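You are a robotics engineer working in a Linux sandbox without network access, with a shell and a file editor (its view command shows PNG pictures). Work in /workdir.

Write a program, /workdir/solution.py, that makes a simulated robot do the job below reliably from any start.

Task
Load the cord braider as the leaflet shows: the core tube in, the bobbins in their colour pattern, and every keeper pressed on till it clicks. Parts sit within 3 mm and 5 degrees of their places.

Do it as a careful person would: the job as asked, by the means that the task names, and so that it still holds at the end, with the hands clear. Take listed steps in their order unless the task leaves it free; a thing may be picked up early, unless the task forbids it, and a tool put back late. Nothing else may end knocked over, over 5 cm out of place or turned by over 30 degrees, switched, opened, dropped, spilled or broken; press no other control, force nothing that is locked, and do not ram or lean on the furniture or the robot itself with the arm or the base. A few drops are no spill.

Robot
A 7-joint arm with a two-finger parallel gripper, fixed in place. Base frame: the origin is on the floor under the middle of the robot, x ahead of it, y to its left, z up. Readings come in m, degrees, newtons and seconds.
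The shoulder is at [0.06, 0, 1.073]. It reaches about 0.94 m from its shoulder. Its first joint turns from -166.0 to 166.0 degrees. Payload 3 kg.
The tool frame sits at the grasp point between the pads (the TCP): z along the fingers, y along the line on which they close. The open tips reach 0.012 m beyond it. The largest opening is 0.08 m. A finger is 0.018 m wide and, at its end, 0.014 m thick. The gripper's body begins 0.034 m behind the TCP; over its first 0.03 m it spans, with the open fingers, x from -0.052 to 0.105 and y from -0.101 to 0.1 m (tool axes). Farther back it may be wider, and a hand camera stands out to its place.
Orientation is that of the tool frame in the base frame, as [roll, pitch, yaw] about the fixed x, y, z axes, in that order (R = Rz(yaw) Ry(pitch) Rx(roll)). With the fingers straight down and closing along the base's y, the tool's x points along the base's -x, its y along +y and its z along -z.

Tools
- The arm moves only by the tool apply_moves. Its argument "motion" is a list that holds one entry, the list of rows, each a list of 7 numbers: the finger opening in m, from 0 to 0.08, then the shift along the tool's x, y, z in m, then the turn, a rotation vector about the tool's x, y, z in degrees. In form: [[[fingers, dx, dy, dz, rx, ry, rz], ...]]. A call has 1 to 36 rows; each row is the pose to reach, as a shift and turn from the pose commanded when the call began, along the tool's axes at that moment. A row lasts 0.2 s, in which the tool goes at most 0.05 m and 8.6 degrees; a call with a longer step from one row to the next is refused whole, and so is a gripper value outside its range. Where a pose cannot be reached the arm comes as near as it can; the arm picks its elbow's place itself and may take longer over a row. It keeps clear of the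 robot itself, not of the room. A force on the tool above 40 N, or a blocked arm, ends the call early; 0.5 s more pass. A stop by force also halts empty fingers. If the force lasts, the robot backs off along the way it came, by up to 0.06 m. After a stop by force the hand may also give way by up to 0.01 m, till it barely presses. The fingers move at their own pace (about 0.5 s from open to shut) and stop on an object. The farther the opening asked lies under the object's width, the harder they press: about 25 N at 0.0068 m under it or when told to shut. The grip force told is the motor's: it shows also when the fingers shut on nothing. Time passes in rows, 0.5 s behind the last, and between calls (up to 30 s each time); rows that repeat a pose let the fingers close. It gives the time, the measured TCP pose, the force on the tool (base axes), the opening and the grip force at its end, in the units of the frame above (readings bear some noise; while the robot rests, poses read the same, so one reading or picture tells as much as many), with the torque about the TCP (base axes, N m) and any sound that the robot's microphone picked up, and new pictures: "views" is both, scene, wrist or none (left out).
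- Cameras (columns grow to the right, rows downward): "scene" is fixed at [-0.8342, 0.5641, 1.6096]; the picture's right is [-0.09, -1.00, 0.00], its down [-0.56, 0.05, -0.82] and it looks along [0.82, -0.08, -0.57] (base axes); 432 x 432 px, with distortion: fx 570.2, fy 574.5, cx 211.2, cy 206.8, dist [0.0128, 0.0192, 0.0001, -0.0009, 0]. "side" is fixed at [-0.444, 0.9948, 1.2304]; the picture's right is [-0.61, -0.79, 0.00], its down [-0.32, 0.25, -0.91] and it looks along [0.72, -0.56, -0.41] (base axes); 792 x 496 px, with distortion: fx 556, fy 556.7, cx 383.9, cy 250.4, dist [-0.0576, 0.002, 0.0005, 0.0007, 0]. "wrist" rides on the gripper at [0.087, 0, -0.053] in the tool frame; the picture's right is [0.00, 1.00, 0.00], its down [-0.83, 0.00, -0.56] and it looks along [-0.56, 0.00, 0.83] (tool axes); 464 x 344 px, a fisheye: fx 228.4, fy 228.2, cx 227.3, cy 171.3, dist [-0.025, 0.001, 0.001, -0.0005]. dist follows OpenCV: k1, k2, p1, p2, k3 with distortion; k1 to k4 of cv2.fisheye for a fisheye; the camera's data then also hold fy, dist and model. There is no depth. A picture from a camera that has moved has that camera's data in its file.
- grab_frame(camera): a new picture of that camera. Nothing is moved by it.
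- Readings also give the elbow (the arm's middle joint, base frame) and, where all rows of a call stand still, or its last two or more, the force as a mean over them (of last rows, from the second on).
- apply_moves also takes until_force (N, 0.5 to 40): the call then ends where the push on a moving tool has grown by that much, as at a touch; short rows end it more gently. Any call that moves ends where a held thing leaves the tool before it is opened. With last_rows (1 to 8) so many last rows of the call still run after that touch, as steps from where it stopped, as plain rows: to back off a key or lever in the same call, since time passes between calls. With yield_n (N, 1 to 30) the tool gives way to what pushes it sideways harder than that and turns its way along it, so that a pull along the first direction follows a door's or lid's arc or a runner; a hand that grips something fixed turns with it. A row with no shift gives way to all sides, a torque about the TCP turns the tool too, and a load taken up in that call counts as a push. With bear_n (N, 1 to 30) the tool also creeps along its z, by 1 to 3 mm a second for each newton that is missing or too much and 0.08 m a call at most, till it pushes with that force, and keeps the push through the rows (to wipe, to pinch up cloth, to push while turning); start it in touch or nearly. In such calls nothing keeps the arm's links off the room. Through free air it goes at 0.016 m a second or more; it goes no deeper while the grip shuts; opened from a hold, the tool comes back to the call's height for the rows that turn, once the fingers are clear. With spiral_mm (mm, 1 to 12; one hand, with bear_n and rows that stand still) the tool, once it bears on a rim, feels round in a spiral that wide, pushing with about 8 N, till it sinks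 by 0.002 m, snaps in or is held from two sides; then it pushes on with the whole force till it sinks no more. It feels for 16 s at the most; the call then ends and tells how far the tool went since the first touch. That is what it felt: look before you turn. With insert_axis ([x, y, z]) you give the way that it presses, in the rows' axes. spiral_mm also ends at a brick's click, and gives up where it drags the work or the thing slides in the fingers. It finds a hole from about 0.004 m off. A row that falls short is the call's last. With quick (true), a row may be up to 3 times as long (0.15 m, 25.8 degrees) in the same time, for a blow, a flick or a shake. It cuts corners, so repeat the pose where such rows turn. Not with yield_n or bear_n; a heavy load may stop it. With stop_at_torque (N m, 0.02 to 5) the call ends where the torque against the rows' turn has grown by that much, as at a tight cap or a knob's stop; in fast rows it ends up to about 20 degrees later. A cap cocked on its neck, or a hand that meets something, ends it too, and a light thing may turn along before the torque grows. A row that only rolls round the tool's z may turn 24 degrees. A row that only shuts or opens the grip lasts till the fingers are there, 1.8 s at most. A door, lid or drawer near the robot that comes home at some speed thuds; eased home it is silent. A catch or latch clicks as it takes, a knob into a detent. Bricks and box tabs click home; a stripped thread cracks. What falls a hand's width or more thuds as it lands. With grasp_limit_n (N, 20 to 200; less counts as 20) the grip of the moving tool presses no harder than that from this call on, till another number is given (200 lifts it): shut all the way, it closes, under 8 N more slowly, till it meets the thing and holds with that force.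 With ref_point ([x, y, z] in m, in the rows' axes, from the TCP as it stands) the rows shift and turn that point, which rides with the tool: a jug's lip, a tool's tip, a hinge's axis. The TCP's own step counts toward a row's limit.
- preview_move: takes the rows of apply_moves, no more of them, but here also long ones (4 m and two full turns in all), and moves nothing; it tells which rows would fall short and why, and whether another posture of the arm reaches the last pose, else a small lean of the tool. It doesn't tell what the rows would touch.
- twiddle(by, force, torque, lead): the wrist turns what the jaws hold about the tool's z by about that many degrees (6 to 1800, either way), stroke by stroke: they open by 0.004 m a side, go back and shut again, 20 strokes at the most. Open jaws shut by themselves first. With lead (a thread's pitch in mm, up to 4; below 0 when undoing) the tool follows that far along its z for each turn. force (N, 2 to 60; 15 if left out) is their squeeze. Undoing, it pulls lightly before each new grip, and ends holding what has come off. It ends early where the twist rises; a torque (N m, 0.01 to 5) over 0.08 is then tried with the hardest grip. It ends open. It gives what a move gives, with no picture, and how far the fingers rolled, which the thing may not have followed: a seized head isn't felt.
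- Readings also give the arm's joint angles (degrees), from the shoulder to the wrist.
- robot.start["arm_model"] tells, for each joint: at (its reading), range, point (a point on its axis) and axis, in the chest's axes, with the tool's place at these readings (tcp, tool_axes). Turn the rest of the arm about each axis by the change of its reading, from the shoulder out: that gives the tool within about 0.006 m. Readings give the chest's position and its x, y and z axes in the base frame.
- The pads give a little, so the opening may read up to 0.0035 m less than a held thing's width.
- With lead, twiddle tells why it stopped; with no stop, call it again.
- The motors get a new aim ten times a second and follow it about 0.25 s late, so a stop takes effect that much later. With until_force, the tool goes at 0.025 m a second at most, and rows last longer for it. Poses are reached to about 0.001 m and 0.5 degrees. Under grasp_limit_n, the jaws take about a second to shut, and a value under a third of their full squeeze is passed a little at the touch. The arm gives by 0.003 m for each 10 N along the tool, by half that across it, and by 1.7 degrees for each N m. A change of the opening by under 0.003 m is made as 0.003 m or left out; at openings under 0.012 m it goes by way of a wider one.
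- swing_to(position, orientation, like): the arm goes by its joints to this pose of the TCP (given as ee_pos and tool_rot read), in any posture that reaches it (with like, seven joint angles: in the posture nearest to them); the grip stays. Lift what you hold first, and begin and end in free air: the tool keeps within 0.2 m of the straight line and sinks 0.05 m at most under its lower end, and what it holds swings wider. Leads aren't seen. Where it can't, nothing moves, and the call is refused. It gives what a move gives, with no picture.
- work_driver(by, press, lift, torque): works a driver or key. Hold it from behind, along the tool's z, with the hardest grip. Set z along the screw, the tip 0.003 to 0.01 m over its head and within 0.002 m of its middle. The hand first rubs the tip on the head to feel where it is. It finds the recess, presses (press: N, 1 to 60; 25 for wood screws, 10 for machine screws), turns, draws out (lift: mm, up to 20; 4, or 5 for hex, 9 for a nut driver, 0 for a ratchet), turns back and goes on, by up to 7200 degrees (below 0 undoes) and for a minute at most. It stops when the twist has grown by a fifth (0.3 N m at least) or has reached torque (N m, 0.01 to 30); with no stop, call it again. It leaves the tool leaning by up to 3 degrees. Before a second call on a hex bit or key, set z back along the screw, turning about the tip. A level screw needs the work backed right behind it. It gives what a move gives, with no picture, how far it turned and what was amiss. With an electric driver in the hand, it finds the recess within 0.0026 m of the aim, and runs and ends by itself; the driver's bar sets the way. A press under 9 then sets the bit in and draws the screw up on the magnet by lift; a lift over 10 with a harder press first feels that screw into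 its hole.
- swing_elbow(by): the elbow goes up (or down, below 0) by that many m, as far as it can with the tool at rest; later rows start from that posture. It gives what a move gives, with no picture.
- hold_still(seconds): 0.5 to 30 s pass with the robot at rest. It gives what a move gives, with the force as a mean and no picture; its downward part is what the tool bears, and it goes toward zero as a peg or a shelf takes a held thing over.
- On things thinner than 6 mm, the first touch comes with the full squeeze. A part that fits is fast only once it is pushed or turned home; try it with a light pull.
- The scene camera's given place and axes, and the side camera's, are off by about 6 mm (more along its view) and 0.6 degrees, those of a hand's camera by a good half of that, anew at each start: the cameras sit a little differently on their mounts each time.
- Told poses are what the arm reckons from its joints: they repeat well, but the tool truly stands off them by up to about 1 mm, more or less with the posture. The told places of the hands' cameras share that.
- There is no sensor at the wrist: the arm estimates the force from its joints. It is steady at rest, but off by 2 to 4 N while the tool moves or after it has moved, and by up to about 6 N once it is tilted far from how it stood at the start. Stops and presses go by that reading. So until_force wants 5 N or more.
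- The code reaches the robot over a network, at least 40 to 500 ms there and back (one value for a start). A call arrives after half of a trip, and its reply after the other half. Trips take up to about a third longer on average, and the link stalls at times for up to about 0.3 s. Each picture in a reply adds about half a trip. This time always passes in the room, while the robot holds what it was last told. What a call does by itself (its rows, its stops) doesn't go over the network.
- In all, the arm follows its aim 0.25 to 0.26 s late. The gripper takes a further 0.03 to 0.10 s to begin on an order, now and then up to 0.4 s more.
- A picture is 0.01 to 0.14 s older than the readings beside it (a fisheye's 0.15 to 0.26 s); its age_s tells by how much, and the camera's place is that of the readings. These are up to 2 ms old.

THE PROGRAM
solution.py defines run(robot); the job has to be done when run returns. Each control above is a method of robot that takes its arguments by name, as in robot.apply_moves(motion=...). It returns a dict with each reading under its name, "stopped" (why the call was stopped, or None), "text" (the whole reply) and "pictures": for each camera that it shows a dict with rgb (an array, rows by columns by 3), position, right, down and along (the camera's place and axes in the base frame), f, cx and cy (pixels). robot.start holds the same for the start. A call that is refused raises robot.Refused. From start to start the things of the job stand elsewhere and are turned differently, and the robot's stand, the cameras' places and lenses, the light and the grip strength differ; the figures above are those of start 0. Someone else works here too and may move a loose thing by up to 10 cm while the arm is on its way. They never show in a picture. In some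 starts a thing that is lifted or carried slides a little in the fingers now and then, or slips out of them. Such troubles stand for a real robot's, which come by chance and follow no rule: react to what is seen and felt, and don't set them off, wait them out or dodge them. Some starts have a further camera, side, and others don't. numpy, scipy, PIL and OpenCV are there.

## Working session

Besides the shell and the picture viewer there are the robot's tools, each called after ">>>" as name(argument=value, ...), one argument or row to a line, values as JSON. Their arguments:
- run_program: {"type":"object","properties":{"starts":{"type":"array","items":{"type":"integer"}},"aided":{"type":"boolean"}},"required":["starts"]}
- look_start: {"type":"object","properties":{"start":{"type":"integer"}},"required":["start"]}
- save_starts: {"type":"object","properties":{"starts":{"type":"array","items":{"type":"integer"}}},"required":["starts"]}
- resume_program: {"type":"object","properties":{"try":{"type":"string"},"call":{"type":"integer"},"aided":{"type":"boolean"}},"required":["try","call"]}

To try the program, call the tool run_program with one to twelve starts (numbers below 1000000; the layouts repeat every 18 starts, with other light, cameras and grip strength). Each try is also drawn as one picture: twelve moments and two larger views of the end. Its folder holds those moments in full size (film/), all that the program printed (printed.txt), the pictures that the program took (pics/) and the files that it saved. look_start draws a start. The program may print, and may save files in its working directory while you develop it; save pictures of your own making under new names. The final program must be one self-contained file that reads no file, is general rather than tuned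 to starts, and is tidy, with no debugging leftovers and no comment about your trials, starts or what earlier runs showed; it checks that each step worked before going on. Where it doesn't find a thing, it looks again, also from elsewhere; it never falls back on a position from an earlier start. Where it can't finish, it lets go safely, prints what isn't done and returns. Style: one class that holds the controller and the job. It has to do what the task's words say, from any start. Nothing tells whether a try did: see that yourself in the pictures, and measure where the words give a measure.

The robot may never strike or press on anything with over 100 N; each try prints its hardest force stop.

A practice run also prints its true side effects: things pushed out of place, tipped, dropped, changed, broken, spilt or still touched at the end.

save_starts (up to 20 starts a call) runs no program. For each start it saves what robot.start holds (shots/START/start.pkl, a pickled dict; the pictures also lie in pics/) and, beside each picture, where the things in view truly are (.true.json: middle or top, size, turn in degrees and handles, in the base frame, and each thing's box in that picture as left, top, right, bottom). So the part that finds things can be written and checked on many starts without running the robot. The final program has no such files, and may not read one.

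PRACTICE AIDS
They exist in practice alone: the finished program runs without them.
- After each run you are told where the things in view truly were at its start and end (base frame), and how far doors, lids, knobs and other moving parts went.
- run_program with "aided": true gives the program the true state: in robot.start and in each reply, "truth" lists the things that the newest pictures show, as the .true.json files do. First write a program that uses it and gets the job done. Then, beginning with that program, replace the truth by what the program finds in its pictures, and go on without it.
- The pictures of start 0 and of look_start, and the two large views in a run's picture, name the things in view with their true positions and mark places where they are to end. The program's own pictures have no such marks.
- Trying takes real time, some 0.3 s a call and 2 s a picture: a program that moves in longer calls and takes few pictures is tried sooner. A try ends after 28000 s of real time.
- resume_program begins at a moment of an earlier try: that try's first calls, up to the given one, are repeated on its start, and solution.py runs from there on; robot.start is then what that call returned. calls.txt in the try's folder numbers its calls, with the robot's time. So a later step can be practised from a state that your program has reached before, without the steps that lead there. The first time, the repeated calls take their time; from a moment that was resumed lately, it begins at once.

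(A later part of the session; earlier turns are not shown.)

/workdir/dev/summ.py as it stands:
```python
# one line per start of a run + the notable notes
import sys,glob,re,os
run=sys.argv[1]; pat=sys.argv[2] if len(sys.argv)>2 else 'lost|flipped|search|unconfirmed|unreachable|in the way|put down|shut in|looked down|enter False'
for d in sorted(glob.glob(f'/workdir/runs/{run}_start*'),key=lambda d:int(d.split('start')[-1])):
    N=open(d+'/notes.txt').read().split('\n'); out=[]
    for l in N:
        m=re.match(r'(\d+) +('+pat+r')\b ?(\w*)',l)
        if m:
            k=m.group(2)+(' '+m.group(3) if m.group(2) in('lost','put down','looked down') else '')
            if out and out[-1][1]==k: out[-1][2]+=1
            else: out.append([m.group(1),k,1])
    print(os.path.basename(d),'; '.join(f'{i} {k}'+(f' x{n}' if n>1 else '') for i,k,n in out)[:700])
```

```bash
cd /workdir && ls && ls runs | tail -20 && python3 dev/summ.py 016 2>&1 | head -120
```

```text
__pycache__
dev
pics
runs
shots
solution.py
start0
013_start24
014_start12
014_start13
014_start14
014_start16
014_start21
014_start22
015_start22
016_start14
016_start22
016_start25
016_start26
016_start27
016_start28
016_start29
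016_start30
016_start31
016_start32
016_start33
016_start34
016_start14 46 shut in; 49 unreachable; 61 put down keeper; 64 flipped; 137 looked down red; 147 lost red; 147 search x104
016_start22 46 shut in; 58 put down keeper; 61 shut in; 68 looked down keeper; 80 put down keeper; 106 looked down gold
016_start25 69 in the way; 90 unconfirmed; 96 looked down gold; 136 looked down red; 180 lost red; 180 search; 195 put down red
016_start26 68 looked down gold
016_start27 46 shut in; 58 put down keeper; 82 looked down gold
016_start28 
016_start29 46 shut in; 52 looked down keeper; 64 put down keeper; 88 unconfirmed; 98 lost gold; 98 search; 130 put down gold x2; 148 search x4; 181 looked down white; 189 lost white; 189 search x2; 201 looked down white; 224 looked down red
016_start30 46 shut in; 58 put down keeper; 119 lost white; 119 search; 134 put down white x2; 240 lost red; 240 search; 246 looked down red x15
016_start31 100 lost white; 100 search
016_start32 49 shut in; 61 put down keeper; 64 flipped; 140 looked down red
016_start33 120 looked down red; 140 unconfirmed; 197 looked down red
016_start34 49 search x11; 118 unconfirmed x2
```

```bash
cd /workdir && wc -l dev/src/*.py && cat dev/src/a_head.py dev/src/b_geo.py dev/src/c_arm.py
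```

```text
   73 dev/src/a_head.py
  317 dev/src/b_geo.py
  149 dev/src/c_arm.py
  134 dev/src/d_braider.py
  218 dev/src/e_parts.py
   94 dev/src/f_leaflet.py
  180 dev/src/g_plan.py
  170 dev/src/h_hand.py
  135 dev/src/z_job.py
 1470 total
"""Loads a cord braider as its leaflet shows: the core tube, the bobbins, the keepers.

Lengths are in metres, angles in degrees. A pose of the hand is (x, y, z, yaw, pitch): the jaws
close level, the hand's camera looks along yaw, and pitch tips the fingers that way. "North" is
the side of the braider with the yellow drive box, which is on top in the leaflet's plan view.
"""
from contextlib import suppress
from types import SimpleNamespace as Record

import cv2
import numpy as np
from scipy.spatial import cKDTree
from scipy.spatial.transform import Rotation

UP = np.array([0.0, 0.0, 1.0])

# The braider. Heights count from the top of its eight horn gears.
BENCH_GUESS = 0.74
GEARS_OVER_BENCH = 0.0433
GEAR_RING, GEAR_RADIUS, GEAR_HOLE = 0.085, 0.0312, 0.0037
DECK_RADIUS = 0.130
BUSH_RADIUS, BUSH_TOP, BUSH_FLOOR = 0.0148, 0.0044, -0.0253
SPINDLE_RINGS, SPINDLE_RADIUS, SPINDLE_TOP = (0.1075, 0.0625), 0.004, 0.077
CARRIER_RADIUS, CARRIER_TOP = 0.0173, 0.0127
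DRIVE_BOX = ((0.115, -0.04, -GEARS_OVER_BENCH), (0.164, 0.04, -0.002))
LUGS = [((-0.011, y, -GEARS_OVER_BENCH), (0.011, y + 0.022, -0.035)) for y in (-0.152, 0.13)]
COMPASS = ("north", "north-west", "west", "south-west", "south", "south-east", "east", "north-east")

# The leaflet, an A3 sheet that leans back on the bench.
SHEET_WIDTH, SHEET_HEIGHT, SHEET_LEAN = 0.42, 0.297, 26
PLAN_VIEW = (-0.072, 0.063)  # from the sheet's lower right corner

# What a pixel shows.
OTHER, BENCH, RED, YELLOW, WOOD, GREY, BLIND = range(7)

# The loose things: the labels of their pixels, their shape, how far above the middle they are
# gripped, and from how much of a slant they still settle when let go.
BOBBIN = dict(radius=0.0176, length=0.0522, rounding=0.0002, grip_height=0.018, steady=12)
KINDS = {
    "holder": Record(labels=[WOOD, YELLOW], radius=0.02, length=0.02, rounding=0.001),
    "tube": Record(name="core tube", labels=[YELLOW], radius=0.007, length=0.07, rounding=0.001,
                   grip_height=0.034, steady=2),
    "red": Record(name="red bobbin", labels=[RED], **BOBBIN),
    "gold": Record(name="gold bobbin", labels=[YELLOW], **BOBBIN),
    "white": Record(name="white bobbin", labels=[GREY], **BOBBIN),
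    "keeper": Record(name="keeper", labels=[GREY], radius=0.0103, length=0.0168, rounding=0.0015,
                     grip_height=0.0074, steady=22),
}
# The shares of an outline that have to be in view, on an edge, of the part's colour within, and
# of the bench's without.
EVIDENCE = {"any": (0.55, 0.6, 0.7, 0.4), "holder": (0.55, 0.45, 0.7, 0.4),
            "tube": (0.75, 0.6, 0.5, 0.6)}
UPRIGHT, LYING, UPSIDE_DOWN = range(3)
KEEPER_DEPTH = 0.010

# Places to look over the bench from: north and west of the braider, and the view's turn from north.
LOOKOUTS = ((0.1, -0.3, -60), (-0.03, -0.33, 0), (0.12, 0, 180), (0.1, 0.3, 90), (-0.03, 0.35, 0))
MAP_STEP, SEARCH_STEP = 0.01, 0.0025

# The robot.
OPEN, FINGER_WIDTH, FINGER_TIP, FINGER_BOXES = 0.08, 0.018, 0.012, 4
CAMERA_PLACE = np.array([0.087, 0.0, -0.053])
WRIST_BEHIND, WRIST_ASIDE, WRIST_RADIUS, WRIST_REACH = 0.207, 0.088, 0.062, 0.708
TWISTS = np.arange(-105, 196, 5.0)  # of the hand, from looking straight away from the shoulder
ROW_SHIFT, ROW_TURN, ROWS_PER_CALL = 0.04, 7.5, 36

# How the hand works. A pose's cost is a length: the room that would make up for its drawbacks.
TOUCH = 8  # newtons
ROOM_NEEDED, ROOM_WANTED, TRAVEL_ROOM, TIP_ROOM = 0.002, 0.008, 0.012, 0.0025
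GRIP_SHIFTS = np.array([(0, 0), (0.005, 0), (-0.005, 0), (0, 0.008), (0, -0.008)])  # ahead, aside
RELEASE_GAP, HOVER = 0.008, 0.01
ATTEMPTS = 16


class Unfinished(Exception):
    """The job cannot be carried on."""


def heading(angle):
    """The level unit vector at this angle from the base's x."""
    a = np.radians(angle)
    return np.stack([np.cos(a), np.sin(a), 0 * a], -1)


def direction(vector):
    """The angle of a vector's level part from the base's x."""
    return np.degrees(np.arctan2(vector[1], vector[0]))


def unit(vectors):
    return vectors / (np.linalg.norm(vectors, axis=-1, keepdims=True) + 1e-12)


def without(things, others):
    return [thing for thing in things if all(thing is not other for other in others)]


def nearest_first(parts, point):
    return sorted(parts, key=lambda part: np.linalg.norm(part.middle - point))


def tool_axes(yaw, pitch):
    turn = Rotation.from_euler("yz", np.stack([-pitch, yaw], -1), degrees=True)
    return turn.as_matrix() * [-1, 1, -1]


def grid(*axes):
    return np.stack(np.meshgrid(*axes, indexing="ij"), -1)


def box_points(low, high, spacing):
    axes = [np.linspace(a, b, 2 + int((b - a) / spacing)) for a, b in zip(low, high)]
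    return grid(*axes).reshape(-1, 3)


def circle(radius, count):
    return radius * heading(np.arange(count) * 360 / count)


def column_points(radius, bottom, top, spacing=0.005):
    """Points on the side and the top of an upright cylinder."""
    rings = [(radius, z) for z in np.linspace(bottom, top, 2 + int((top - bottom) / 0.01))]
    rings += [(r, top) for r in np.arange(radius - 0.012, 0, -0.012)]
    return np.vstack([circle(r, max(8, int(6.3 * r / spacing))) + z * UP for r, z in rings])


def hand_boxes(opening):
    """The fingers, the body, its fittings and the camera as (low, high) corners in tool axes."""
    gap = opening / 2
    boxes = []
    for low, high in (((-0.009, gap, -0.008), (0.009, gap + 0.015, 0.012)),
                      ((-0.0105, gap + 0.003, -0.034), (0.0105, gap + 0.027, -0.008))):
        boxes += [(low, high), ((low[0], -high[1], low[2]), (high[0], -low[1], high[2]))]
    return np.array(boxes + [((-0.022, -0.102, -0.060), (0.022, 0.102, -0.034)),
                             ((-0.032, -0.102, -0.100), (0.032, 0.102, -0.060)),
                             ((-0.053, -0.018, -0.085), (-0.020, 0.018, -0.042)),
                             ((0.072, -0.018, -0.090), (0.113, 0.018, -0.045)),
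                             ((0.030, -0.008, -0.100), (0.080, 0.008, -0.068)),
                             ((-0.045, -0.092, -0.160), (0.045, 0.102, -0.100)),
                             ((-0.046, -0.046, -0.270), (0.046, 0.046, -0.160))])


def lowest(boxes, tool):
    """The height of these boxes' lowest corner over the grasp point, for given tool axes."""
    return (boxes * tool[..., 2, None, None, :]).min(-2).sum(-1).min(-1)


def raised(pose, height):
    return pose + [0, 0, height, 0, 0]


def alike(poses, pose, angle=20, distance=0.03):
    """Whether poses are turned much like this one and lie about above or below it."""
    turns = np.abs((poses[..., 3:] - pose[3:] + 180) % 360 - 180).max(-1)
    return (turns < angle) & (np.linalg.norm(poses[..., :2] - pose[:2], axis=-1) < distance)


def told_camera(picture):
    axes = Rotation.from_matrix([picture["right"], picture["down"], picture["along"]]).as_matrix()
    fisheye = picture.get("model") == "fisheye"
    bend = picture.get("dist", [0, 0])
    return Record(rgb=picture["rgb"], eye=np.array(picture["position"], float), axes=axes,
                  f=np.array([picture["f"], picture.get("fy", picture["f"])]),
                  c=np.array([picture["cx"], picture["cy"]]), fisheye=fisheye,
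                  k=np.array(bend[:4 if fisheye else 2], float))


def adjusted(cam, change):
    """The camera after a shift (3), a turn (3) and a change of f, cx, cy and k1."""
    new = Record(**vars(cam))
    new.eye = cam.eye + change[:3] @ cam.axes
    new.axes = Rotation.from_rotvec(-change[3:6], degrees=True).as_matrix() @ cam.axes
    new.f, new.c, new.k = cam.f + change[6], cam.c + change[7:9], cam.k.copy()
    new.k[0] += change[9]
    return new


def project(cam, points):
    q = (points - cam.eye) @ cam.axes.T
    off_axis = np.hypot(q[..., 0], q[..., 1]) + 1e-12
    a = np.arctan2(off_axis, q[..., 2])
    a = np.minimum(a, 1.4) if cam.fisheye else np.tan(np.minimum(a, 0.9))
    bent = a * np.polyval([*cam.k[::-1], 1], a * a)
    return q[..., :2] * (bent / off_axis)[..., None] * cam.f + cam.c


def sample(image, pixels, outside=0):
    """The image's values at these pixel positions, an array of rows or of rows and columns."""
    where = np.atleast_3d(pixels.T).T.astype(np.float32)
    values = cv2.remap(image, where, None, cv2.INTER_LINEAR, borderValue=(outside,) * 3)
    return values if pixels.ndim == 3 else values[0]


def silhouettes(cam, solids, margin=0):
    """A mask of the pixels that these convex solids, each given by points, cover."""
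    mask = np.zeros(cam.rgb.shape[:2], np.uint8)
    for points in solids:
        corners = np.round(project(cam, points) * 16).astype(np.int32)
        cv2.fillConvexPoly(mask, cv2.convexHull(corners), 1, shift=4)
    return cv2.dilate(mask, disc(margin)) > 0


def disc(radius):
    steps = np.arange(-int(radius), int(radius) + 1)
    return (np.hypot(*np.meshgrid(steps, steps)) <= radius + 0.01).astype(np.uint8)


def correlate(image, template, mask):
    """Normalised correlation with a masked template, at each pixel of the image."""
    count = mask.sum()
    template = (template - (template * mask).sum() / count) * mask
    total, squares = cv2.filter2D(image, -1, mask), cv2.filter2D(image * image, -1, mask)
    spread = np.sqrt(np.maximum(squares - total * total / count, 0) + 0.01 * count)
    return cv2.filter2D(image, -1, template / np.linalg.norm(template)) / spread


def gear_template(turn, step):
    """The bright gears on the dark deck seen from above, and the mask of the deck."""
    count = int(DECK_RADIUS / step)
    offsets = grid(*[np.arange(-count, count + 1) * step] * 2)
    gears = GEAR_RING * heading(turn + 45 * np.arange(8))[:, :2]
    bright = np.linalg.norm(offsets[:, :, None] - gears, axis=3).min(2) < GEAR_RADIUS - 0.001
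    deck = np.linalg.norm(offsets, axis=2) < DECK_RADIUS - 0.002
    return cv2.GaussianBlur(bright.astype(np.float32), (0, 0), 0.8), deck.astype(np.float32)


def plan_template(scale, step):
    """The printed plan view: grey gears on a dark deck on white paper, and its mask."""
    gears, deck = (np.pad(layer, 6) for layer in gear_template(0, step / scale))
    return 1 - deck + 0.5 * gears, np.float32(disc(len(deck) // 2))


def gear_rims():
    """Points on the braider's sharp edges, and the way from bright to dark at each."""
    points, ways = [circle(BUSH_RADIUS, 24) + BUSH_TOP * UP], [circle(1, 24)]
    between_notches = (np.arange(16, 75, 6) + 90 * np.arange(4)[:, None]).ravel()
    for angle in 45 * np.arange(8):
        rim, hole = heading(angle + between_notches), circle(1, 8)
        middle = GEAR_RING * heading(angle)
        points += [middle + GEAR_RADIUS * rim, middle + GEAR_HOLE * hole]
        ways += [rim, -hole]
    return np.vstack(points), np.vstack(ways)


def edge_normals(cam, points, ways):
    """Unit normals in the picture of level edges, on the side that the ways point to."""
    pixels = project(cam, points)
    along = project(cam, points + 1e-4 * np.cross(UP, ways)) - pixels
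    normals = unit(along[:, ::-1] * [1, -1])
    across = project(cam, points + 1e-4 * ways) - pixels
    return normals * np.sign((across * normals).sum(1))[:, None]


def find_edges(image, pixels, normals, reach):
    """Where a grey image falls most, or a colour image changes most, along each normal."""
    steps = np.arange(-reach - 1, reach + 1.01, 0.5)
    values = sample(image, pixels[:, None] + steps[:, None] * normals[:, None])
    fall = values[:, :-2] - values[:, 2:]
    if fall.ndim == 3:
        fall = np.linalg.norm(fall, axis=2)
    peak = np.clip(fall.argmax(1), 1, fall.shape[1] - 2)
    before, at, after = (fall[np.arange(len(fall)), peak + i] for i in (-1, 0, 1))
    fraction = np.clip((before - after) / (2 * (before - 2 * at + after) - 1e-9), -1, 1)
    edges = pixels + (steps[peak + 1] + fraction / 2)[:, None] * normals
    return edges, np.where((at >= before) & (at >= after), at, 0)


def edge_equations(model, x, edges, normals, tolerance):
    """Robust normal equations for a step of x that brings the pixels model(x) onto the edges."""
    pixels = model(x)
    miss = ((edges - pixels) * normals).sum(1)
    slopes = np.stack([((model(x + d) - pixels) * normals).sum(1) / 0.01
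                       for d in 0.01 * np.eye(len(x))], 1)
    weights = 1 / (tolerance ** 2 + miss ** 2)
    return slopes.T @ (weights[:, None] * slopes), slopes.T @ (weights * miss), miss


def chroma(rgb):
    """Red over green and green over blue, as shares of the brightness."""
    r, g, b = np.moveaxis(np.float32(rgb), -1, 0)
    return np.stack([r - g, g - b], -1) / (r + g + b + 40)[..., None]


def labelled(rgb, bench_chroma=None):
    shares = chroma(rgb)
    red, yellow = np.moveaxis(shares, -1, 0)
    labels = np.full(red.shape, OTHER, np.uint8)
    labels[(np.abs(red) < 0.1) & (np.abs(yellow) < 0.07)] = GREY
    labels[red > 0.1] = RED
    labels[(red > 0.045) & (yellow > 0.3 * red + 0.03)] = WOOD
    labels[(yellow > 0.07) & (yellow > 1.25 * red) & (red > -0.1)] = YELLOW
    if bench_chroma is not None:
        labels[np.linalg.norm(shares - bench_chroma, axis=-1) < 0.075] = BENCH
    return labels


def labels_at(cam, points):
    return labels_under(cam, project(cam, points))


def labels_under(cam, pixels):
    columns, rows = np.moveaxis(np.round(pixels).astype(int), -1, 0)
    height, width = cam.labels.shape
    inside = (rows >= 0) & (rows < height) & (columns >= 0) & (columns < width)
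    return np.where(inside, cam.labels[rows % height, columns % width], BLIND)


def share(labels, *wanted):
    """How much of what can be seen here bears one of the wanted labels."""
    return np.isin(labels, wanted).sum() / max(1, (labels != BLIND).sum())


def part_points(kind, middle, axis=UP, shrink=0.0):
    """Points on the rims of a part, whose hull is its shape."""
    shape = KINDS[kind]
    radius, half, cut = shape.radius - shrink, shape.length / 2 - shrink, shape.rounding
    rings = ((radius - cut, -half), (radius, cut - half), (radius, half - cut), (radius - cut, half))
    return middle + np.vstack([circle(r, 32) + z * UP for r, z in rings]) @ axes_along(axis)


def part_surface(part):
    shape = KINDS[part.kind]
    column = column_points(shape.radius, -shape.length / 2, shape.length / 2)
    return part.middle + column @ axes_along(part.axis)


def posture(axis):
    """UPRIGHT, LYING or UPSIDE_DOWN, for the axis that points to a part's top end."""
    return np.round(np.degrees(np.arccos(np.clip(axis[..., 2], -1, 1))) / 90)


def axes_turned(angle):
    return np.array([heading(angle), heading(angle + 90), UP])


def axes_along(axis):
    side = unit(np.cross(axis, [0.6, 0.6, 0.53]))
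    return np.array([side, np.cross(axis, side), axis])


def outline(cam, points, count=60):
    """Evenly spaced points on a convex solid's outline, and the outward normals in the picture."""
    pixels = project(cam, points)
    hull = cv2.convexHull(np.float32(pixels), returnPoints=False)[:, 0]
    loop = np.append(hull, hull[0])
    run = np.append(0, np.cumsum(np.linalg.norm(np.diff(pixels[loop], axis=0), axis=1)))
    stations = np.linspace(0, run[-1], count, endpoint=False)
    rim = np.stack([np.interp(stations, run, column) for column in points[loop].T], 1)
    pixels = project(cam, rim)
    along = np.roll(pixels, -1, 0) - np.roll(pixels, 1, 0)
    return rim, unit(along[:, ::-1] * [1, -1])


def fit_outline(cam, kind, middle, axis, shifts, turns=(), reaches=(3, 2, 2)):
    """Moves a part along the given shifts and turns until its outline lies on edges.

    Each shift and turn is as long as that error is likely to be. Gives the part with the share of
    its outline that lies on an edge, a merit for how closely, and the labels on either side of it.
    """
    shifts, turns = np.reshape(shifts, (-1, 3)), np.reshape(turns, (-1, 3))

    def placed(x):
        turn = Rotation.from_rotvec(x[len(shifts):] @ turns, degrees=True).as_matrix()
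        return middle + x[:len(shifts)] @ shifts, turn

    x = np.zeros(len(shifts) + len(turns))
    for reach in reaches:
        place, turn = placed(x)
        rim, normals = outline(cam, part_points(kind, place, turn @ axis))
        own = (rim - place) @ turn

        def model(x):
            place, turn = placed(x)
            return project(cam, place + own[sharp] @ turn.T)

        pixels = project(cam, rim)
        inside = labels_under(cam, 0.65 * pixels + 0.35 * pixels.mean(0))
        outside = labels_under(cam, pixels + 3 * normals)
        edges, strength = find_edges(cam.contrast, pixels, normals, reach)
        seen = (labels_under(cam, pixels) != BLIND) & (outside != BLIND)
        sharp = seen & (strength > 4)
        matrix, vector, miss = edge_equations(model, x, edges[sharp], normals[sharp], reach / 3)
        x += np.linalg.solve(matrix + np.eye(len(x)), vector - x)
    place, turn = placed(x)
    distance = np.linalg.norm(place - cam.eye)
    support = (np.abs(miss) < max(0.9, 0.001 * cam.f[0] / distance)).sum() / max(1, seen.sum())
    snugness = np.exp(-1.4 * miss ** 2).sum() / max(1, seen.sum())
    return Record(kind=kind, middle=place, axis=turn @ axis, range=distance, seen=seen.mean(),
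                  inside=inside, outside=outside, support=support, merit=(support + snugness) / 2)


class BraiderLoader:
    """The controller and the job."""

    def __init__(self, robot):
        self.robot = robot
        self.reading = robot.start
        self.grip = OPEN
        self.clicks = 0
        self.shoulder = np.add(robot.start["chest position"], robot.start["arm_model"]["point"][0])
        wrist = told_camera(robot.start["pictures"]["wrist"])
        self.camera_offset = wrist.axes @ (wrist.eye - robot.start["ee_pos"])
        self.correction, self.white_balance = np.zeros(10), np.ones(3, np.float32)
        self.centre = self.north = self.bench = self.bench_chroma = None
        self.sheet = self.floor = self.floor_seen = None
        self.parts, self.seats, self.mounted, self.held = [], [], [], None

    # Moving the arm

    def tool(self):
        """The measured place and axes of the tool."""
        axes = Rotation.from_euler("xyz", self.reading["tool_rot"], degrees=True).as_matrix()
        return np.array(self.reading["ee_pos"], float), axes

    def pose(self):
        place, axes = self.tool()
        yaw = direction(axes[:, 1]) - 90
        pitch = np.degrees(np.arctan2(axes[:, 2] @ heading(yaw), -axes[2, 2]))
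        return np.array([*place, yaw, pitch])

    def polar(self, pose):
        """A pose as radius and bearing from the shoulder, height, twist of the wrist and pitch."""
        x, y = pose[0] - self.shoulder[0], pose[1] - self.shoulder[1]
        bearing = direction((x, y))
        twist = (pose[3] - bearing + 135) % 360 - 135
        return np.array([np.hypot(x, y), bearing, pose[2], twist, pose[4]])

    def from_polar(self, radius, bearing, height, twist, pitch):
        x, y, _ = self.shoulder + radius * heading(bearing)
        return np.array([x, y, height, bearing + twist, pitch])

    def route(self, stops):
        """Poses a row apart that swing round the shoulder from stop to stop, pausing at each."""
        poses = []
        for a, b in zip(map(self.polar, stops[:-1]), map(self.polar, stops[1:])):
            d = b - a
            length = np.linalg.norm([d[0], np.radians(d[1]) * max(a[0], b[0]), d[2]])
            count = 1 + int(max(length / ROW_SHIFT, np.hypot(d[1] + d[3], d[4]) / ROW_TURN))
            poses += [self.from_polar(*step) for step in [*np.linspace(a, b, count + 1)[1:], b]]
        return np.array(poses)

    def rows(self, poses):
        place, axes = self.tool()
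        turns = [Rotation.from_matrix(axes.T @ tool_axes(*pose[3:])) for pose in poses]
        return [[self.grip, *((pose[:3] - place) @ axes), *turn.as_rotvec(degrees=True)]
                for pose, turn in zip(poses, turns)]

    def apply(self, rows, **options):
        self.reading = self.robot.apply_moves(motion=[np.array(rows, float).tolist()], **options)
        self.clicks += "snap" in str(self.reading.get("heard"))
        return not self.reading["stopped"]

    def move(self, *stops, **options):
        """Goes through the stops; tells whether it came to the last one unhindered."""
        poses = self.route([self.pose(), *stops])
        return all(self.apply(self.rows(poses[first:first + ROWS_PER_CALL]), **options)
                   for first in range(0, len(poses), ROWS_PER_CALL))

    def settle(self, pose):
        """Takes out what is left of the error at a pose in free air."""
        for _ in range(3):
            if np.linalg.norm((self.pose() - pose)[:3]) < 0.0004:
                break
            self.move(pose)
        return np.linalg.norm((self.pose() - pose)[:3]) < 0.002

    def nudge(self, shift, rows=1, **options):
        """Shifts the aim, whatever the load on the tool, and rests there for a steady force."""
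        steps = np.r_[np.linspace(0, 1, rows + 1)[1:], 1, 1]
        return self.apply([[self.grip, *(step * shift @ self.tool()[1]), 0, 0, 0] for step in steps],
                          **options)

    def force(self):
        return np.array(self.reading.get("mean force", self.reading["wrist_force"]))

        self.grip = opening
        self.nudge(np.zeros(3))

    def mend_posture(self):
        """Brings the elbow back on top, and wrist and shoulder back round if they have flipped."""
        radius, bearing, height, twist, pitch = self.polar(self.pose())
        aside = heading(bearing + 90) @ (self.reading["elbow"] - self.shoulder)
        if np.abs(self.reading["joint angles"])[[2, 4]].max() > 90:
            self.note("flipped", self.polar(self.pose()), self.reading["joint angles"])
            height = max(height, self.bench + 0.25)
            self.move(*[self.from_polar(r, bearing, height, twist, pitch)
                        for r in (radius, min(radius, 0.45))])
            self.note("  raised", self.polar(self.pose()), self.reading["joint angles"])
            goal = self.from_polar(0.42, bearing, self.bench + 0.32, 0, 0)
            turn = Rotation.from_matrix(tool_axes(*goal[3:])).as_euler("xyz", degrees=True)
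            with suppress(self.robot.Refused):
                self.reading = self.robot.swing_to(position=goal[:3].tolist(), orientation=turn.tolist(),
                                                   like=[float(bearing), -20, 0, 140, 0, 60, 0])
            self.note("  swung", self.polar(self.pose()), self.reading["joint angles"], self.reading["stopped"])
        elif abs(aside) > 0.08 and abs(pitch) < 10:
            self.reading = self.robot.swing_elbow(by=0.2)
            self.note("elbow", aside, heading(bearing + 90) @ (self.reading["elbow"] - self.shoulder), self.reading["joint angles"])

    def reachable(self, stops):
        """Whether the arm says that it can follow the route through these stops."""
        poses = self.route([self.pose(), *stops])
        poses = poses[::-1][::1 + len(poses) // ROWS_PER_CALL][::-1]
        try:
            reply = self.robot.preview_move(motion=[np.array(self.rows(poses), float).tolist()])
        except self.robot.Refused:
            return False
        return "would fall short" not in reply

    # Pictures

    def snapshot(self):
        """A picture of the hand's camera, with the state of the hand."""
        shot = told_camera(self.robot.grab_frame(camera="wrist")["pictures"]["wrist"])
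        shot.place, shot.tool = self.tool()
        shot.eye = shot.place + self.camera_offset @ shot.axes
        shot.opening = self.reading["opening"]
        return shot

    def look_from(self, pose):
        self.move(pose)
        return self.snapshot()

    def developed(self, shot, hiding=()):
        """A shot with the camera corrected and its pixels labelled; solids may hide some."""
        cam = adjusted(shot, self.correction)
        smooth = cv2.GaussianBlur(cam.rgb * self.white_balance, (0, 0), 0.7)
        cam.contrast = smooth @ np.float32([[1, 0, 0.2], [-1, 1, 0.2], [0, -1, 0.2]])
        cam.brightness = smooth.mean(2)
        cam.labels = labelled(smooth, self.bench_chroma)
        hand = [box_points((low[0], y, low[2]), (high[0], min(y + 0.02, high[1]), high[2]), 0.01)
                for low, high in hand_boxes(shot.opening)[:6]
                for y in np.arange(low[1], high[1], 0.02)]
        rows, columns = np.indices(cam.labels.shape)
        cam.labels[np.hypot(columns - cam.c[0], rows - cam.c[1]) > cam.f[0]] = BLIND
        cam.labels[silhouettes(cam, [cam.place + points @ cam.tool.T for points in hand], 6)] = BLIND
        cam.labels[silhouettes(cam, hiding, 1)] = BLIND
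        return cam
```

```bash
cd /workdir && cat dev/src/d_braider.py dev/src/e_parts.py
```

```text
    # Finding the braider and calibrating the hand's camera on it

    def on_braider(self, local):
        """Base coordinates of points given as north, west and up from the braider's centre."""
        return self.centre + np.asarray(local) @ axes_turned(self.north)

    def spindle(self, index):
        """The foot of a spindle, counted anticlockwise from the north."""
        return self.on_braider(SPINDLE_RINGS[index % 2] * heading(45 * index) + CARRIER_TOP * UP)

    def carriers(self):
        shapes = (column_points(CARRIER_RADIUS, -CARRIER_TOP, 0),
                  column_points(SPINDLE_RADIUS, 0, SPINDLE_TOP - CARRIER_TOP))
        return [self.spindle(index) + shape for index in range(8) for shape in shapes]

    def match_braider(self, cam, around, span, height):
        """The best match of the gears at this height: score, centre and the drive box's side."""
        step = 0.004
        offsets = np.arange(-span, span, step)
        plane = grid(around[0] + offsets, around[1] + offsets, [height])[:, :, 0]
        image = np.log(sample(cam.rgb.min(2), project(cam, plane)) + np.float32(12))
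        turns = np.arange(0, 45, 3)
        scores = np.array([correlate(image, *gear_template(turn, step)) for turn in turns])
        best = np.unravel_index(scores.argmax(), scores.shape)
        centre, sides = plane[best[1:]], turns[best[0]] + 45 * np.arange(8)
        patch = box_points((0.135, -0.03, 0), (0.165, 0.03, 0), 0.004)
        patches = np.array([centre + patch @ axes_turned(side) for side in sides])
        yellow = (labelled(sample(cam.rgb, project(cam, patches))) == YELLOW).mean(1)
        return scores[best], centre, sides[np.argmax(yellow)], max(yellow)

    def above(self, point, height, twist, pitch=0.0, ahead=0.0):
        """A pose at this height over the point, or so far ahead of it along the view."""
        yaw = self.polar(np.array([*point, 0, 0]))[1] + twist
        return np.array([*(point + ahead * heading(yaw))[:2], height, yaw, pitch])

    def braider_guesses(self):
        """Where the fixed cameras suggest that the braider stands, then places all round."""
        height = BENCH_GUESS + GEARS_OVER_BENCH
        for name in ("scene", "side"):
            if name in self.robot.start["pictures"]:
                cam = told_camera(self.robot.start["pictures"][name])
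                score, centre, _, _ = self.match_braider(cam, self.shoulder, 0.85, height)
                if score > 0.4 and 0.3 < np.linalg.norm((centre - self.shoulder)[:2]) < 0.72:
                    yield centre
        bearing = self.polar(self.pose())[1]
        for swing in (0, -25, -50, 25, 50, -75, 75, -100):
            yield np.array([*(self.shoulder + 0.45 * heading(bearing + swing))[:2], height])

    def find_braider(self):
        height = max(self.pose()[2], BENCH_GUESS + 0.3)
        for guess in self.braider_guesses():
            for _ in range(2):
                cam = self.look_from(self.above(guess, height, -60, pitch=-10, ahead=0.03))
                score, centre, north, yellow = max(
                    (self.match_braider(cam, guess, 0.3, guess[2] + dz)
                     for dz in np.arange(-0.045, 0.05, 0.015)), key=lambda match: match[0])
                if score < 0.5:
                    break
                if yellow > 0.4 and np.linalg.norm((centre - guess)[:2]) < 0.08:
                    self.centre, self.north = centre, north
                    return cam
                guess = centre
        raise Unfinished("the braider was not found")

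    def calibration_shots(self):
        shots = []
        for twist, over, pitch, ahead in ((-80, 0.20, 0, 0.0), (-55, 0.13, 0, -0.03),
                                          (-25, 0.22, 20, -0.10), (0, 0.16, -20, 0.06),
                                          (30, 0.12, 0, 0.02), (60, 0.22, 0, -0.06),
                                          (90, 0.14, 15, -0.05), (115, 0.20, -15, 0.02),
                                          (140, 0.13, 0, -0.04), (165, 0.20, 0, 0.0)):
            pose = self.above(self.centre, self.centre[2] + over, twist, pitch, ahead)
            shots.append(self.look_from(pose))
        return shots

    def calibrate(self, shots):
        """Fits the braider's pose and the camera's errors to the gears' edges in all shots.

        The unknowns are scaled by how far each may be expected to be off: the braider's place
        and turn, the camera's errors, a bias of all edges, and each shot's own error of pose.
        """
        spread = np.array([0.02, 0.02, 0.02, 5, *[0.004] * 3, *[0.5] * 3, 2, 2, 2, 0.004, 0.3,
                           *[0.0002] * 3, *[0.03] * 3])
        shared = len(spread) - 6
        start = np.array([*self.centre, self.north])
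        points, ways = gear_rims()
        greys = [cv2.GaussianBlur(np.float32(shot.rgb).mean(2), (0, 0), 0.6) for shot in shots]
        blinds = [self.developed(shot).labels == BLIND for shot in shots]
        x = np.zeros(shared + 6 * len(shots))

        def arrange(shot, scaled):
            values = scaled * spread
            *centre, self.north = start + values[:4]
            self.centre = np.array(centre)
            return adjusted(shot, values[4:14] + np.pad(values[shared:], (0, 4))), values[14]

        for shift, reach, tolerance in ((16, 3, 4), (8, 3, 2), (0, 3, 1), (0, 2, 0.5), (0, 2, 0.5)):
            matrix, vector, misses = np.eye(len(x)), -x.copy(), []
            for number, (shot, grey, blind) in enumerate(zip(shots, greys, blinds)):
                own = np.r_[:shared, shared + 6 * number:shared + 6 * number + 6]
                cam, _ = arrange(shot, x[own])
                rims = self.on_braider(points)
                pixels = project(cam, rims)
                normals = edge_normals(cam, rims, self.on_braider(ways) - self.centre)
                hidden = np.float32(blind | silhouettes(cam, self.carriers(), 2))
                seen = sample(hidden, pixels, outside=1) == 0
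                pixels, normals = pixels[seen], normals[seen]
                shifts = grid(*[np.arange(-shift, shift + 1)] * 2).reshape(-1, 1, 2)
                contrast = (sample(grey, pixels + shifts - normals)
                            - sample(grey, pixels + shifts + normals))
                pixels += shifts[np.clip(contrast, -15, 15).sum(1).argmax()]
                edges, strength = find_edges(grey, pixels, normals, reach)
                sharp = strength > 4

                def model(scaled):
                    cam, bias = arrange(shot, scaled)
                    return project(cam, self.on_braider(points[seen][sharp])) + bias * normals[sharp]

                block, pull, miss = edge_equations(model, x[own], edges[sharp], normals[sharp],
                                                   tolerance if not shift else 5 * tolerance)
                gain = (5 if shift else 1) ** 2
                matrix[np.ix_(own, own)] += gain * block
                vector[own] += gain * pull
                misses.append(miss)
            x += np.linalg.solve(matrix, vector)
        arrange(shots[0], np.pad(x[:shared], (0, 6)))
        self.correction = x[4:14] * spread[4:14]
        self.bench = self.centre[2] - GEARS_OVER_BENCH
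        self.floor = self.bench_grid(self.centre, 0.9, MAP_STEP)
        self.floor_seen = np.zeros(self.floor.shape[:2], bool)
        self.note("calibrated", self.centre, self.north, self.correction, np.median(np.abs(np.concatenate(misses))), len(np.concatenate(misses)))
        if np.median(np.abs(np.concatenate(misses))) > 0.6:
            raise Unfinished("the braider could not be measured well enough")

    # Keeping track of the bench and the loose parts

    def braider_solids(self):
        body = [column_points(DECK_RADIUS, -GEARS_OVER_BENCH, 0), box_points(*DRIVE_BOX, 0.004)]
        body += [box_points(*lug, 0.005) for lug in LUGS]
        return ([self.on_braider(points) for points in body] + self.carriers()
                + [part_surface(part) for part in self.mounted])

    def learn_colours(self, shots):
        """Takes the camera's colour cast from the steel gears, and learns the bench's colour."""
        def colour_at(local, hiding):
            points, colours = self.on_braider(local), []
            for cam in (self.developed(shot, hiding) for shot in shots):
                seen = labels_at(cam, points) != BLIND
                colours.append(sample(cam.rgb, project(cam, points))[seen])
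            return np.median(np.vstack(colours), 0)

        gears = circle(GEAR_RING, 8)[:, None] + circle(GEAR_RADIUS / 2, 8)
        steel = colour_at(gears.reshape(-1, 3), self.carriers())
        bench = colour_at(circle(0.17, 90) - GEARS_OVER_BENCH * UP, self.braider_solids())
        self.white_balance = np.float32(steel.mean() / steel)
        self.bench_chroma = chroma(bench * self.white_balance)

    def bench_grid(self, around, span, step):
        offsets = np.arange(-span, span, step)
        return grid(around[0] + offsets, around[1] + offsets, [self.bench])[:, :, 0]

    def open_bench(self):
        """The map's cells where the bench was seen or is only hidden by something small."""
        seen = self.floor_seen | (np.linalg.norm(self.floor - self.centre, axis=2) < 0.17)
        return cv2.morphologyEx(np.uint8(seen), cv2.MORPH_CLOSE, disc(0.04 / MAP_STEP))

    def map_value(self, layer, points):
        cells = (points[..., :2] - self.floor[0, 0, :2]) / MAP_STEP
        return sample(np.float32(layer), cells[..., ::-1])

    def standing_guesses(self, cam, floor):
        """Places where a part's colour fills its upper and lower end, with the bench all round."""
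        layers = {height: labels_at(cam, floor + height * UP)
                  for height in {0} | {shape.length for shape in KINDS.values()}}
        for kind, shape in KINDS.items():
            cells = shape.radius / SEARCH_STEP
            core, ring = disc(cells - 0.5), disc(cells + 3) - np.pad(disc(cells + 1), 2)
            filled = around = 0
            for layer in (layers[0], layers[shape.length]):
                own, bench = np.float32(np.isin(layer, shape.labels)), np.float32(layer == BENCH)
                filled += cv2.filter2D(own - bench, -1, core / core.sum() / 2)
                around += cv2.filter2D(bench, -1, ring / ring.sum() / 2)
            score = cv2.GaussianBlur(filled + around, (0, 0), 0.5)
            for foot in floor[(score == cv2.dilate(score, core)) & (filled > 0.25) & (around > 0.2)]:
                yield kind, foot + shape.length / 2 * UP, [UP]

    def patch_guesses(self, cam, floor, explained):
        """Patches of a part's colour and size that are not yet explained, standing or lying."""
        rest = Record(**vars(cam))
        solids = [part_points(part.kind, part.middle, part.axis) for part in explained]
        rest.labels = np.where(silhouettes(cam, solids, 2), BLIND, cam.labels)
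        for kind, shape in KINDS.items():
            if kind != "holder":
                layer = floor + shape.radius * UP
                own = np.float32(np.isin(labels_at(rest, layer), shape.labels))
                fine, coarse = (cv2.GaussianBlur(own, (0, 0), blur * shape.length / SEARCH_STEP)
                                for blur in (0.25, 0.6))
                peaks = fine - coarse == cv2.dilate(fine - coarse, disc(shape.radius / SEARCH_STEP))
                for middle in layer[peaks & (fine - coarse > 0.1)]:
                    sight = cam.eye - middle
                    yield kind, middle + sight / sight[2] * (shape.length / 2 - shape.radius), [UP]
                    if np.linalg.norm(sight) < 0.36 + 2 * shape.length:
                        yield kind, middle, heading(np.arange(0, 180, 15))

    def sighting(self, cam, kind, middle, axes):
        """A part fitted near this place, from the likeliest of these axes; None if it isn't there."""
        if (self.behind_sheet(middle) or self.map_value(cam.open_bench, middle[None])[0] < 0.5
                or labels_at(cam, middle) == BLIND or np.linalg.norm(middle - cam.eye) > 0.55):
            return None

        def overlap(axis):
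            inside, outside = (labels_at(cam, outline(cam, part_points(kind, middle, axis, by))[0])
                               for by in (0.002, -0.002))
            return share(inside, *KINDS[kind].labels) + share(outside, BENCH)

        lying = posture(axes[0]) == LYING
        fits = [fit_outline(cam, kind, middle, axis, 0.01 * np.eye(3)[:2], [20 * UP] * int(lying),
                            (6, 4, 2, 2) if lying else (3, 2, 2))
                for axis in sorted(axes, key=overlap)[-3:] if overlap(axis) > 0.6]
        fits = [fit for fit in fits if self.believable(cam, fit)]
        return max(fits, key=lambda fit: fit.merit, default=None)

    def believable(self, cam, part):
        """Whether a fitted outline lies on edges, with the part's colour in it and bench outside."""
        shape = KINDS[part.kind]
        if GREY in shape.labels:
            core, around = (np.median(sample(cam.brightness, project(cam, outline(
                cam, part_points(part.kind, part.middle, part.axis, shrink))[0])))
                for shrink in (0.004, -0.008))
            if (core > 0.95 * around) != (part.kind == "white"):
                return False
        if part.kind == "holder" and share(part.inside, WOOD) < 0.25:
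            return False
        seen, support, colour, bench = EVIDENCE.get(part.kind, EVIDENCE["any"])
        return (part.seen > seen and part.support > support and share(part.outside, BENCH) > bench
                and share(part.inside, *shape.labels) > colour)

    def detect(self, cam):
        """The parts on the bench in this picture; of rival readings of a patch, the best counts."""
        cam.open_bench = self.open_bench()
        floor = self.bench_grid(cam.place, 1.3 * (cam.eye[2] - self.bench), SEARCH_STEP)
        rivals = []

        def consider(guess, known_range=None):
            part = self.sighting(cam, *guess)
            if part:
                part.merit += 0.3 * part.range * abs(part.axis[2])
                if known_range:
                    part.merit += max(0.25 * (known_range < 0.8 * part.range), 1 - part.seen)
                rivals.append(part)

        for part in self.parts:
            consider((part.kind, part.middle, [part.axis]), part.range)
        for guess in self.standing_guesses(cam, floor):
            consider(guess)
        for holder in [part for part in rivals if part.kind == "holder"]:
            rise = (KINDS["tube"].length - KINDS["holder"].length) / 2
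            tube = fit_outline(cam, "tube", holder.middle + rise * UP, UP, 0.0003 * np.eye(3)[:2])
            if tube.seen > 0.55 and tube.support > 0.35 and share(tube.inside, YELLOW) > 0.4:
                tube.merit = holder.merit + 1
                rivals.append(tube)
        for guess in self.patch_guesses(cam, floor, [part for part in rivals if part.merit > 0.95]):
            consider(guess)
        found, claimed = [], np.zeros(cam.labels.shape, bool)
        for part in sorted(rivals, key=lambda part: -part.merit):
            patch = silhouettes(cam, [part_points(part.kind, part.middle, part.axis)])
            if (claimed & patch).sum() < 0.6 * patch.sum():
                claimed |= patch
                found.append(part)
        return found

    def tell_ends(self, cam, part):
        """Turns a keeper's axis to its closed end, if the picture shows an end well enough."""
        part.ends_known = part.kind != "keeper"
        sight = (cam.eye - part.middle) / part.range
        facing = part.axis * np.sign(part.axis @ sight)
        if part.kind == "keeper" and part.range < 0.26 and facing @ sight > 0.42:
            end = part.middle + KINDS["keeper"].length / 2 * facing
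            hole, rim = (sample(cam.brightness, project(cam, end + circle(r, 16) @ axes_along(facing)))
                         for r in (0.002, 0.007))
            part.axis = -facing if hole.min() < 0.65 * np.median(rim) else facing
            part.ends_known = True

    def observe(self, shot=None):
        """Brings the map and the list of loose parts up to date with a picture."""
        hiding = self.braider_solids()
        if self.held:
            hiding.append(part_points(self.held.kind, *self.held_in_room(), shrink=-0.002))
        cam = self.developed(shot or self.snapshot(), hiding)
        self.floor_seen |= labels_at(cam, self.floor) == BENCH
        for part in self.parts:
            core = part_points(part.kind, part.middle, part.axis, KINDS[part.kind].radius / 2)
            part.in_view, part.gone = False, (labels_at(cam, core) == BENCH).mean() > 0.5
        self.parts = [part for part in self.parts if not part.gone]
        for new in self.detect(cam):
            self.tell_ends(cam, new)
            self.remember(new)
        present = [part for part in self.parts if part.in_view and part.kind != "holder"]
        for part in without(self.parts, present + self.known("holder")):
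            part.gone = any(np.linalg.norm((part.middle - other.middle)[:2]) < 0.8 * (
                KINDS[part.kind].radius + KINDS[other.kind].radius) for other in present)
        self.parts = [part for part in self.parts if not part.gone]
        return cam

    def remember(self, new):
        """Files a sighting; it replaces a farther or an outdated one of the same part."""
        shape = KINDS[new.kind]
        for part in self.known(new.kind):
            gap, likeness = np.linalg.norm(part.middle - new.middle), part.axis @ new.axis
            if gap < max(1.6 * shape.radius, shape.length / 2):
                changed = gap > 0.002 + 0.012 * (new.range + part.range) or abs(likeness) < 0.9
                if not changed and (new.kind != "keeper" or not new.ends_known):
                    new.axis, new.ends_known = new.axis * np.sign(likeness), part.ends_known
                if changed or new.range < part.range + 0.03 or new.ends_known > part.ends_known:
                    vars(part).update(vars(new))
                part.in_view = True
                return
        self.parts.append(Record(**vars(new), in_view=True, gone=False, failed=[]))

    def known(self, kind):
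        return [part for part in self.parts if part.kind == kind]

    def trusted(self, kind):
        return [part for part in self.known(kind) if len(part.failed) < 3]

    def look_over(self, place, height, twist):
        """Looks down from this height over the gears at a place, or from as near as it can."""
        radius, bearing, *_ = self.polar(np.array([*place, 0, 0]))
        self.grip = OPEN
        for pull in (0, 0.06):
            if self.travel(self.from_polar(np.clip(radius, 0.33, 0.70) - pull, bearing,
                                           self.centre[2] + height, np.clip(twist, -80, 170), -10)):
                self.observe()
                return

    def search(self, enough, count=None):
        """Looks down from here, then from so many places round about, until enough() holds."""
        here = self.pose()[:3]
        places = self.floor[::16, ::16][self.open_bench()[::16, ::16] > 0]
        places = places[np.linalg.norm((places - self.shoulder)[:, :2], axis=1) < 0.85]
        places = [here, *places[np.argsort(np.linalg.norm(places - here, axis=1))][:count]]
        twist = self.polar(self.pose())[3]
        views = ((0.18, twist), (0.13, twist + 150 * np.sign(TWISTS.mean() - twist)))
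        for first in range(0, len(places), 4):
            for view in views:
                for place in places[first:first + 4]:
                    if enough():
                        return True
                    self.note("search", place, view)
                    self.look_over(place, *view)
        return bool(enough())
```

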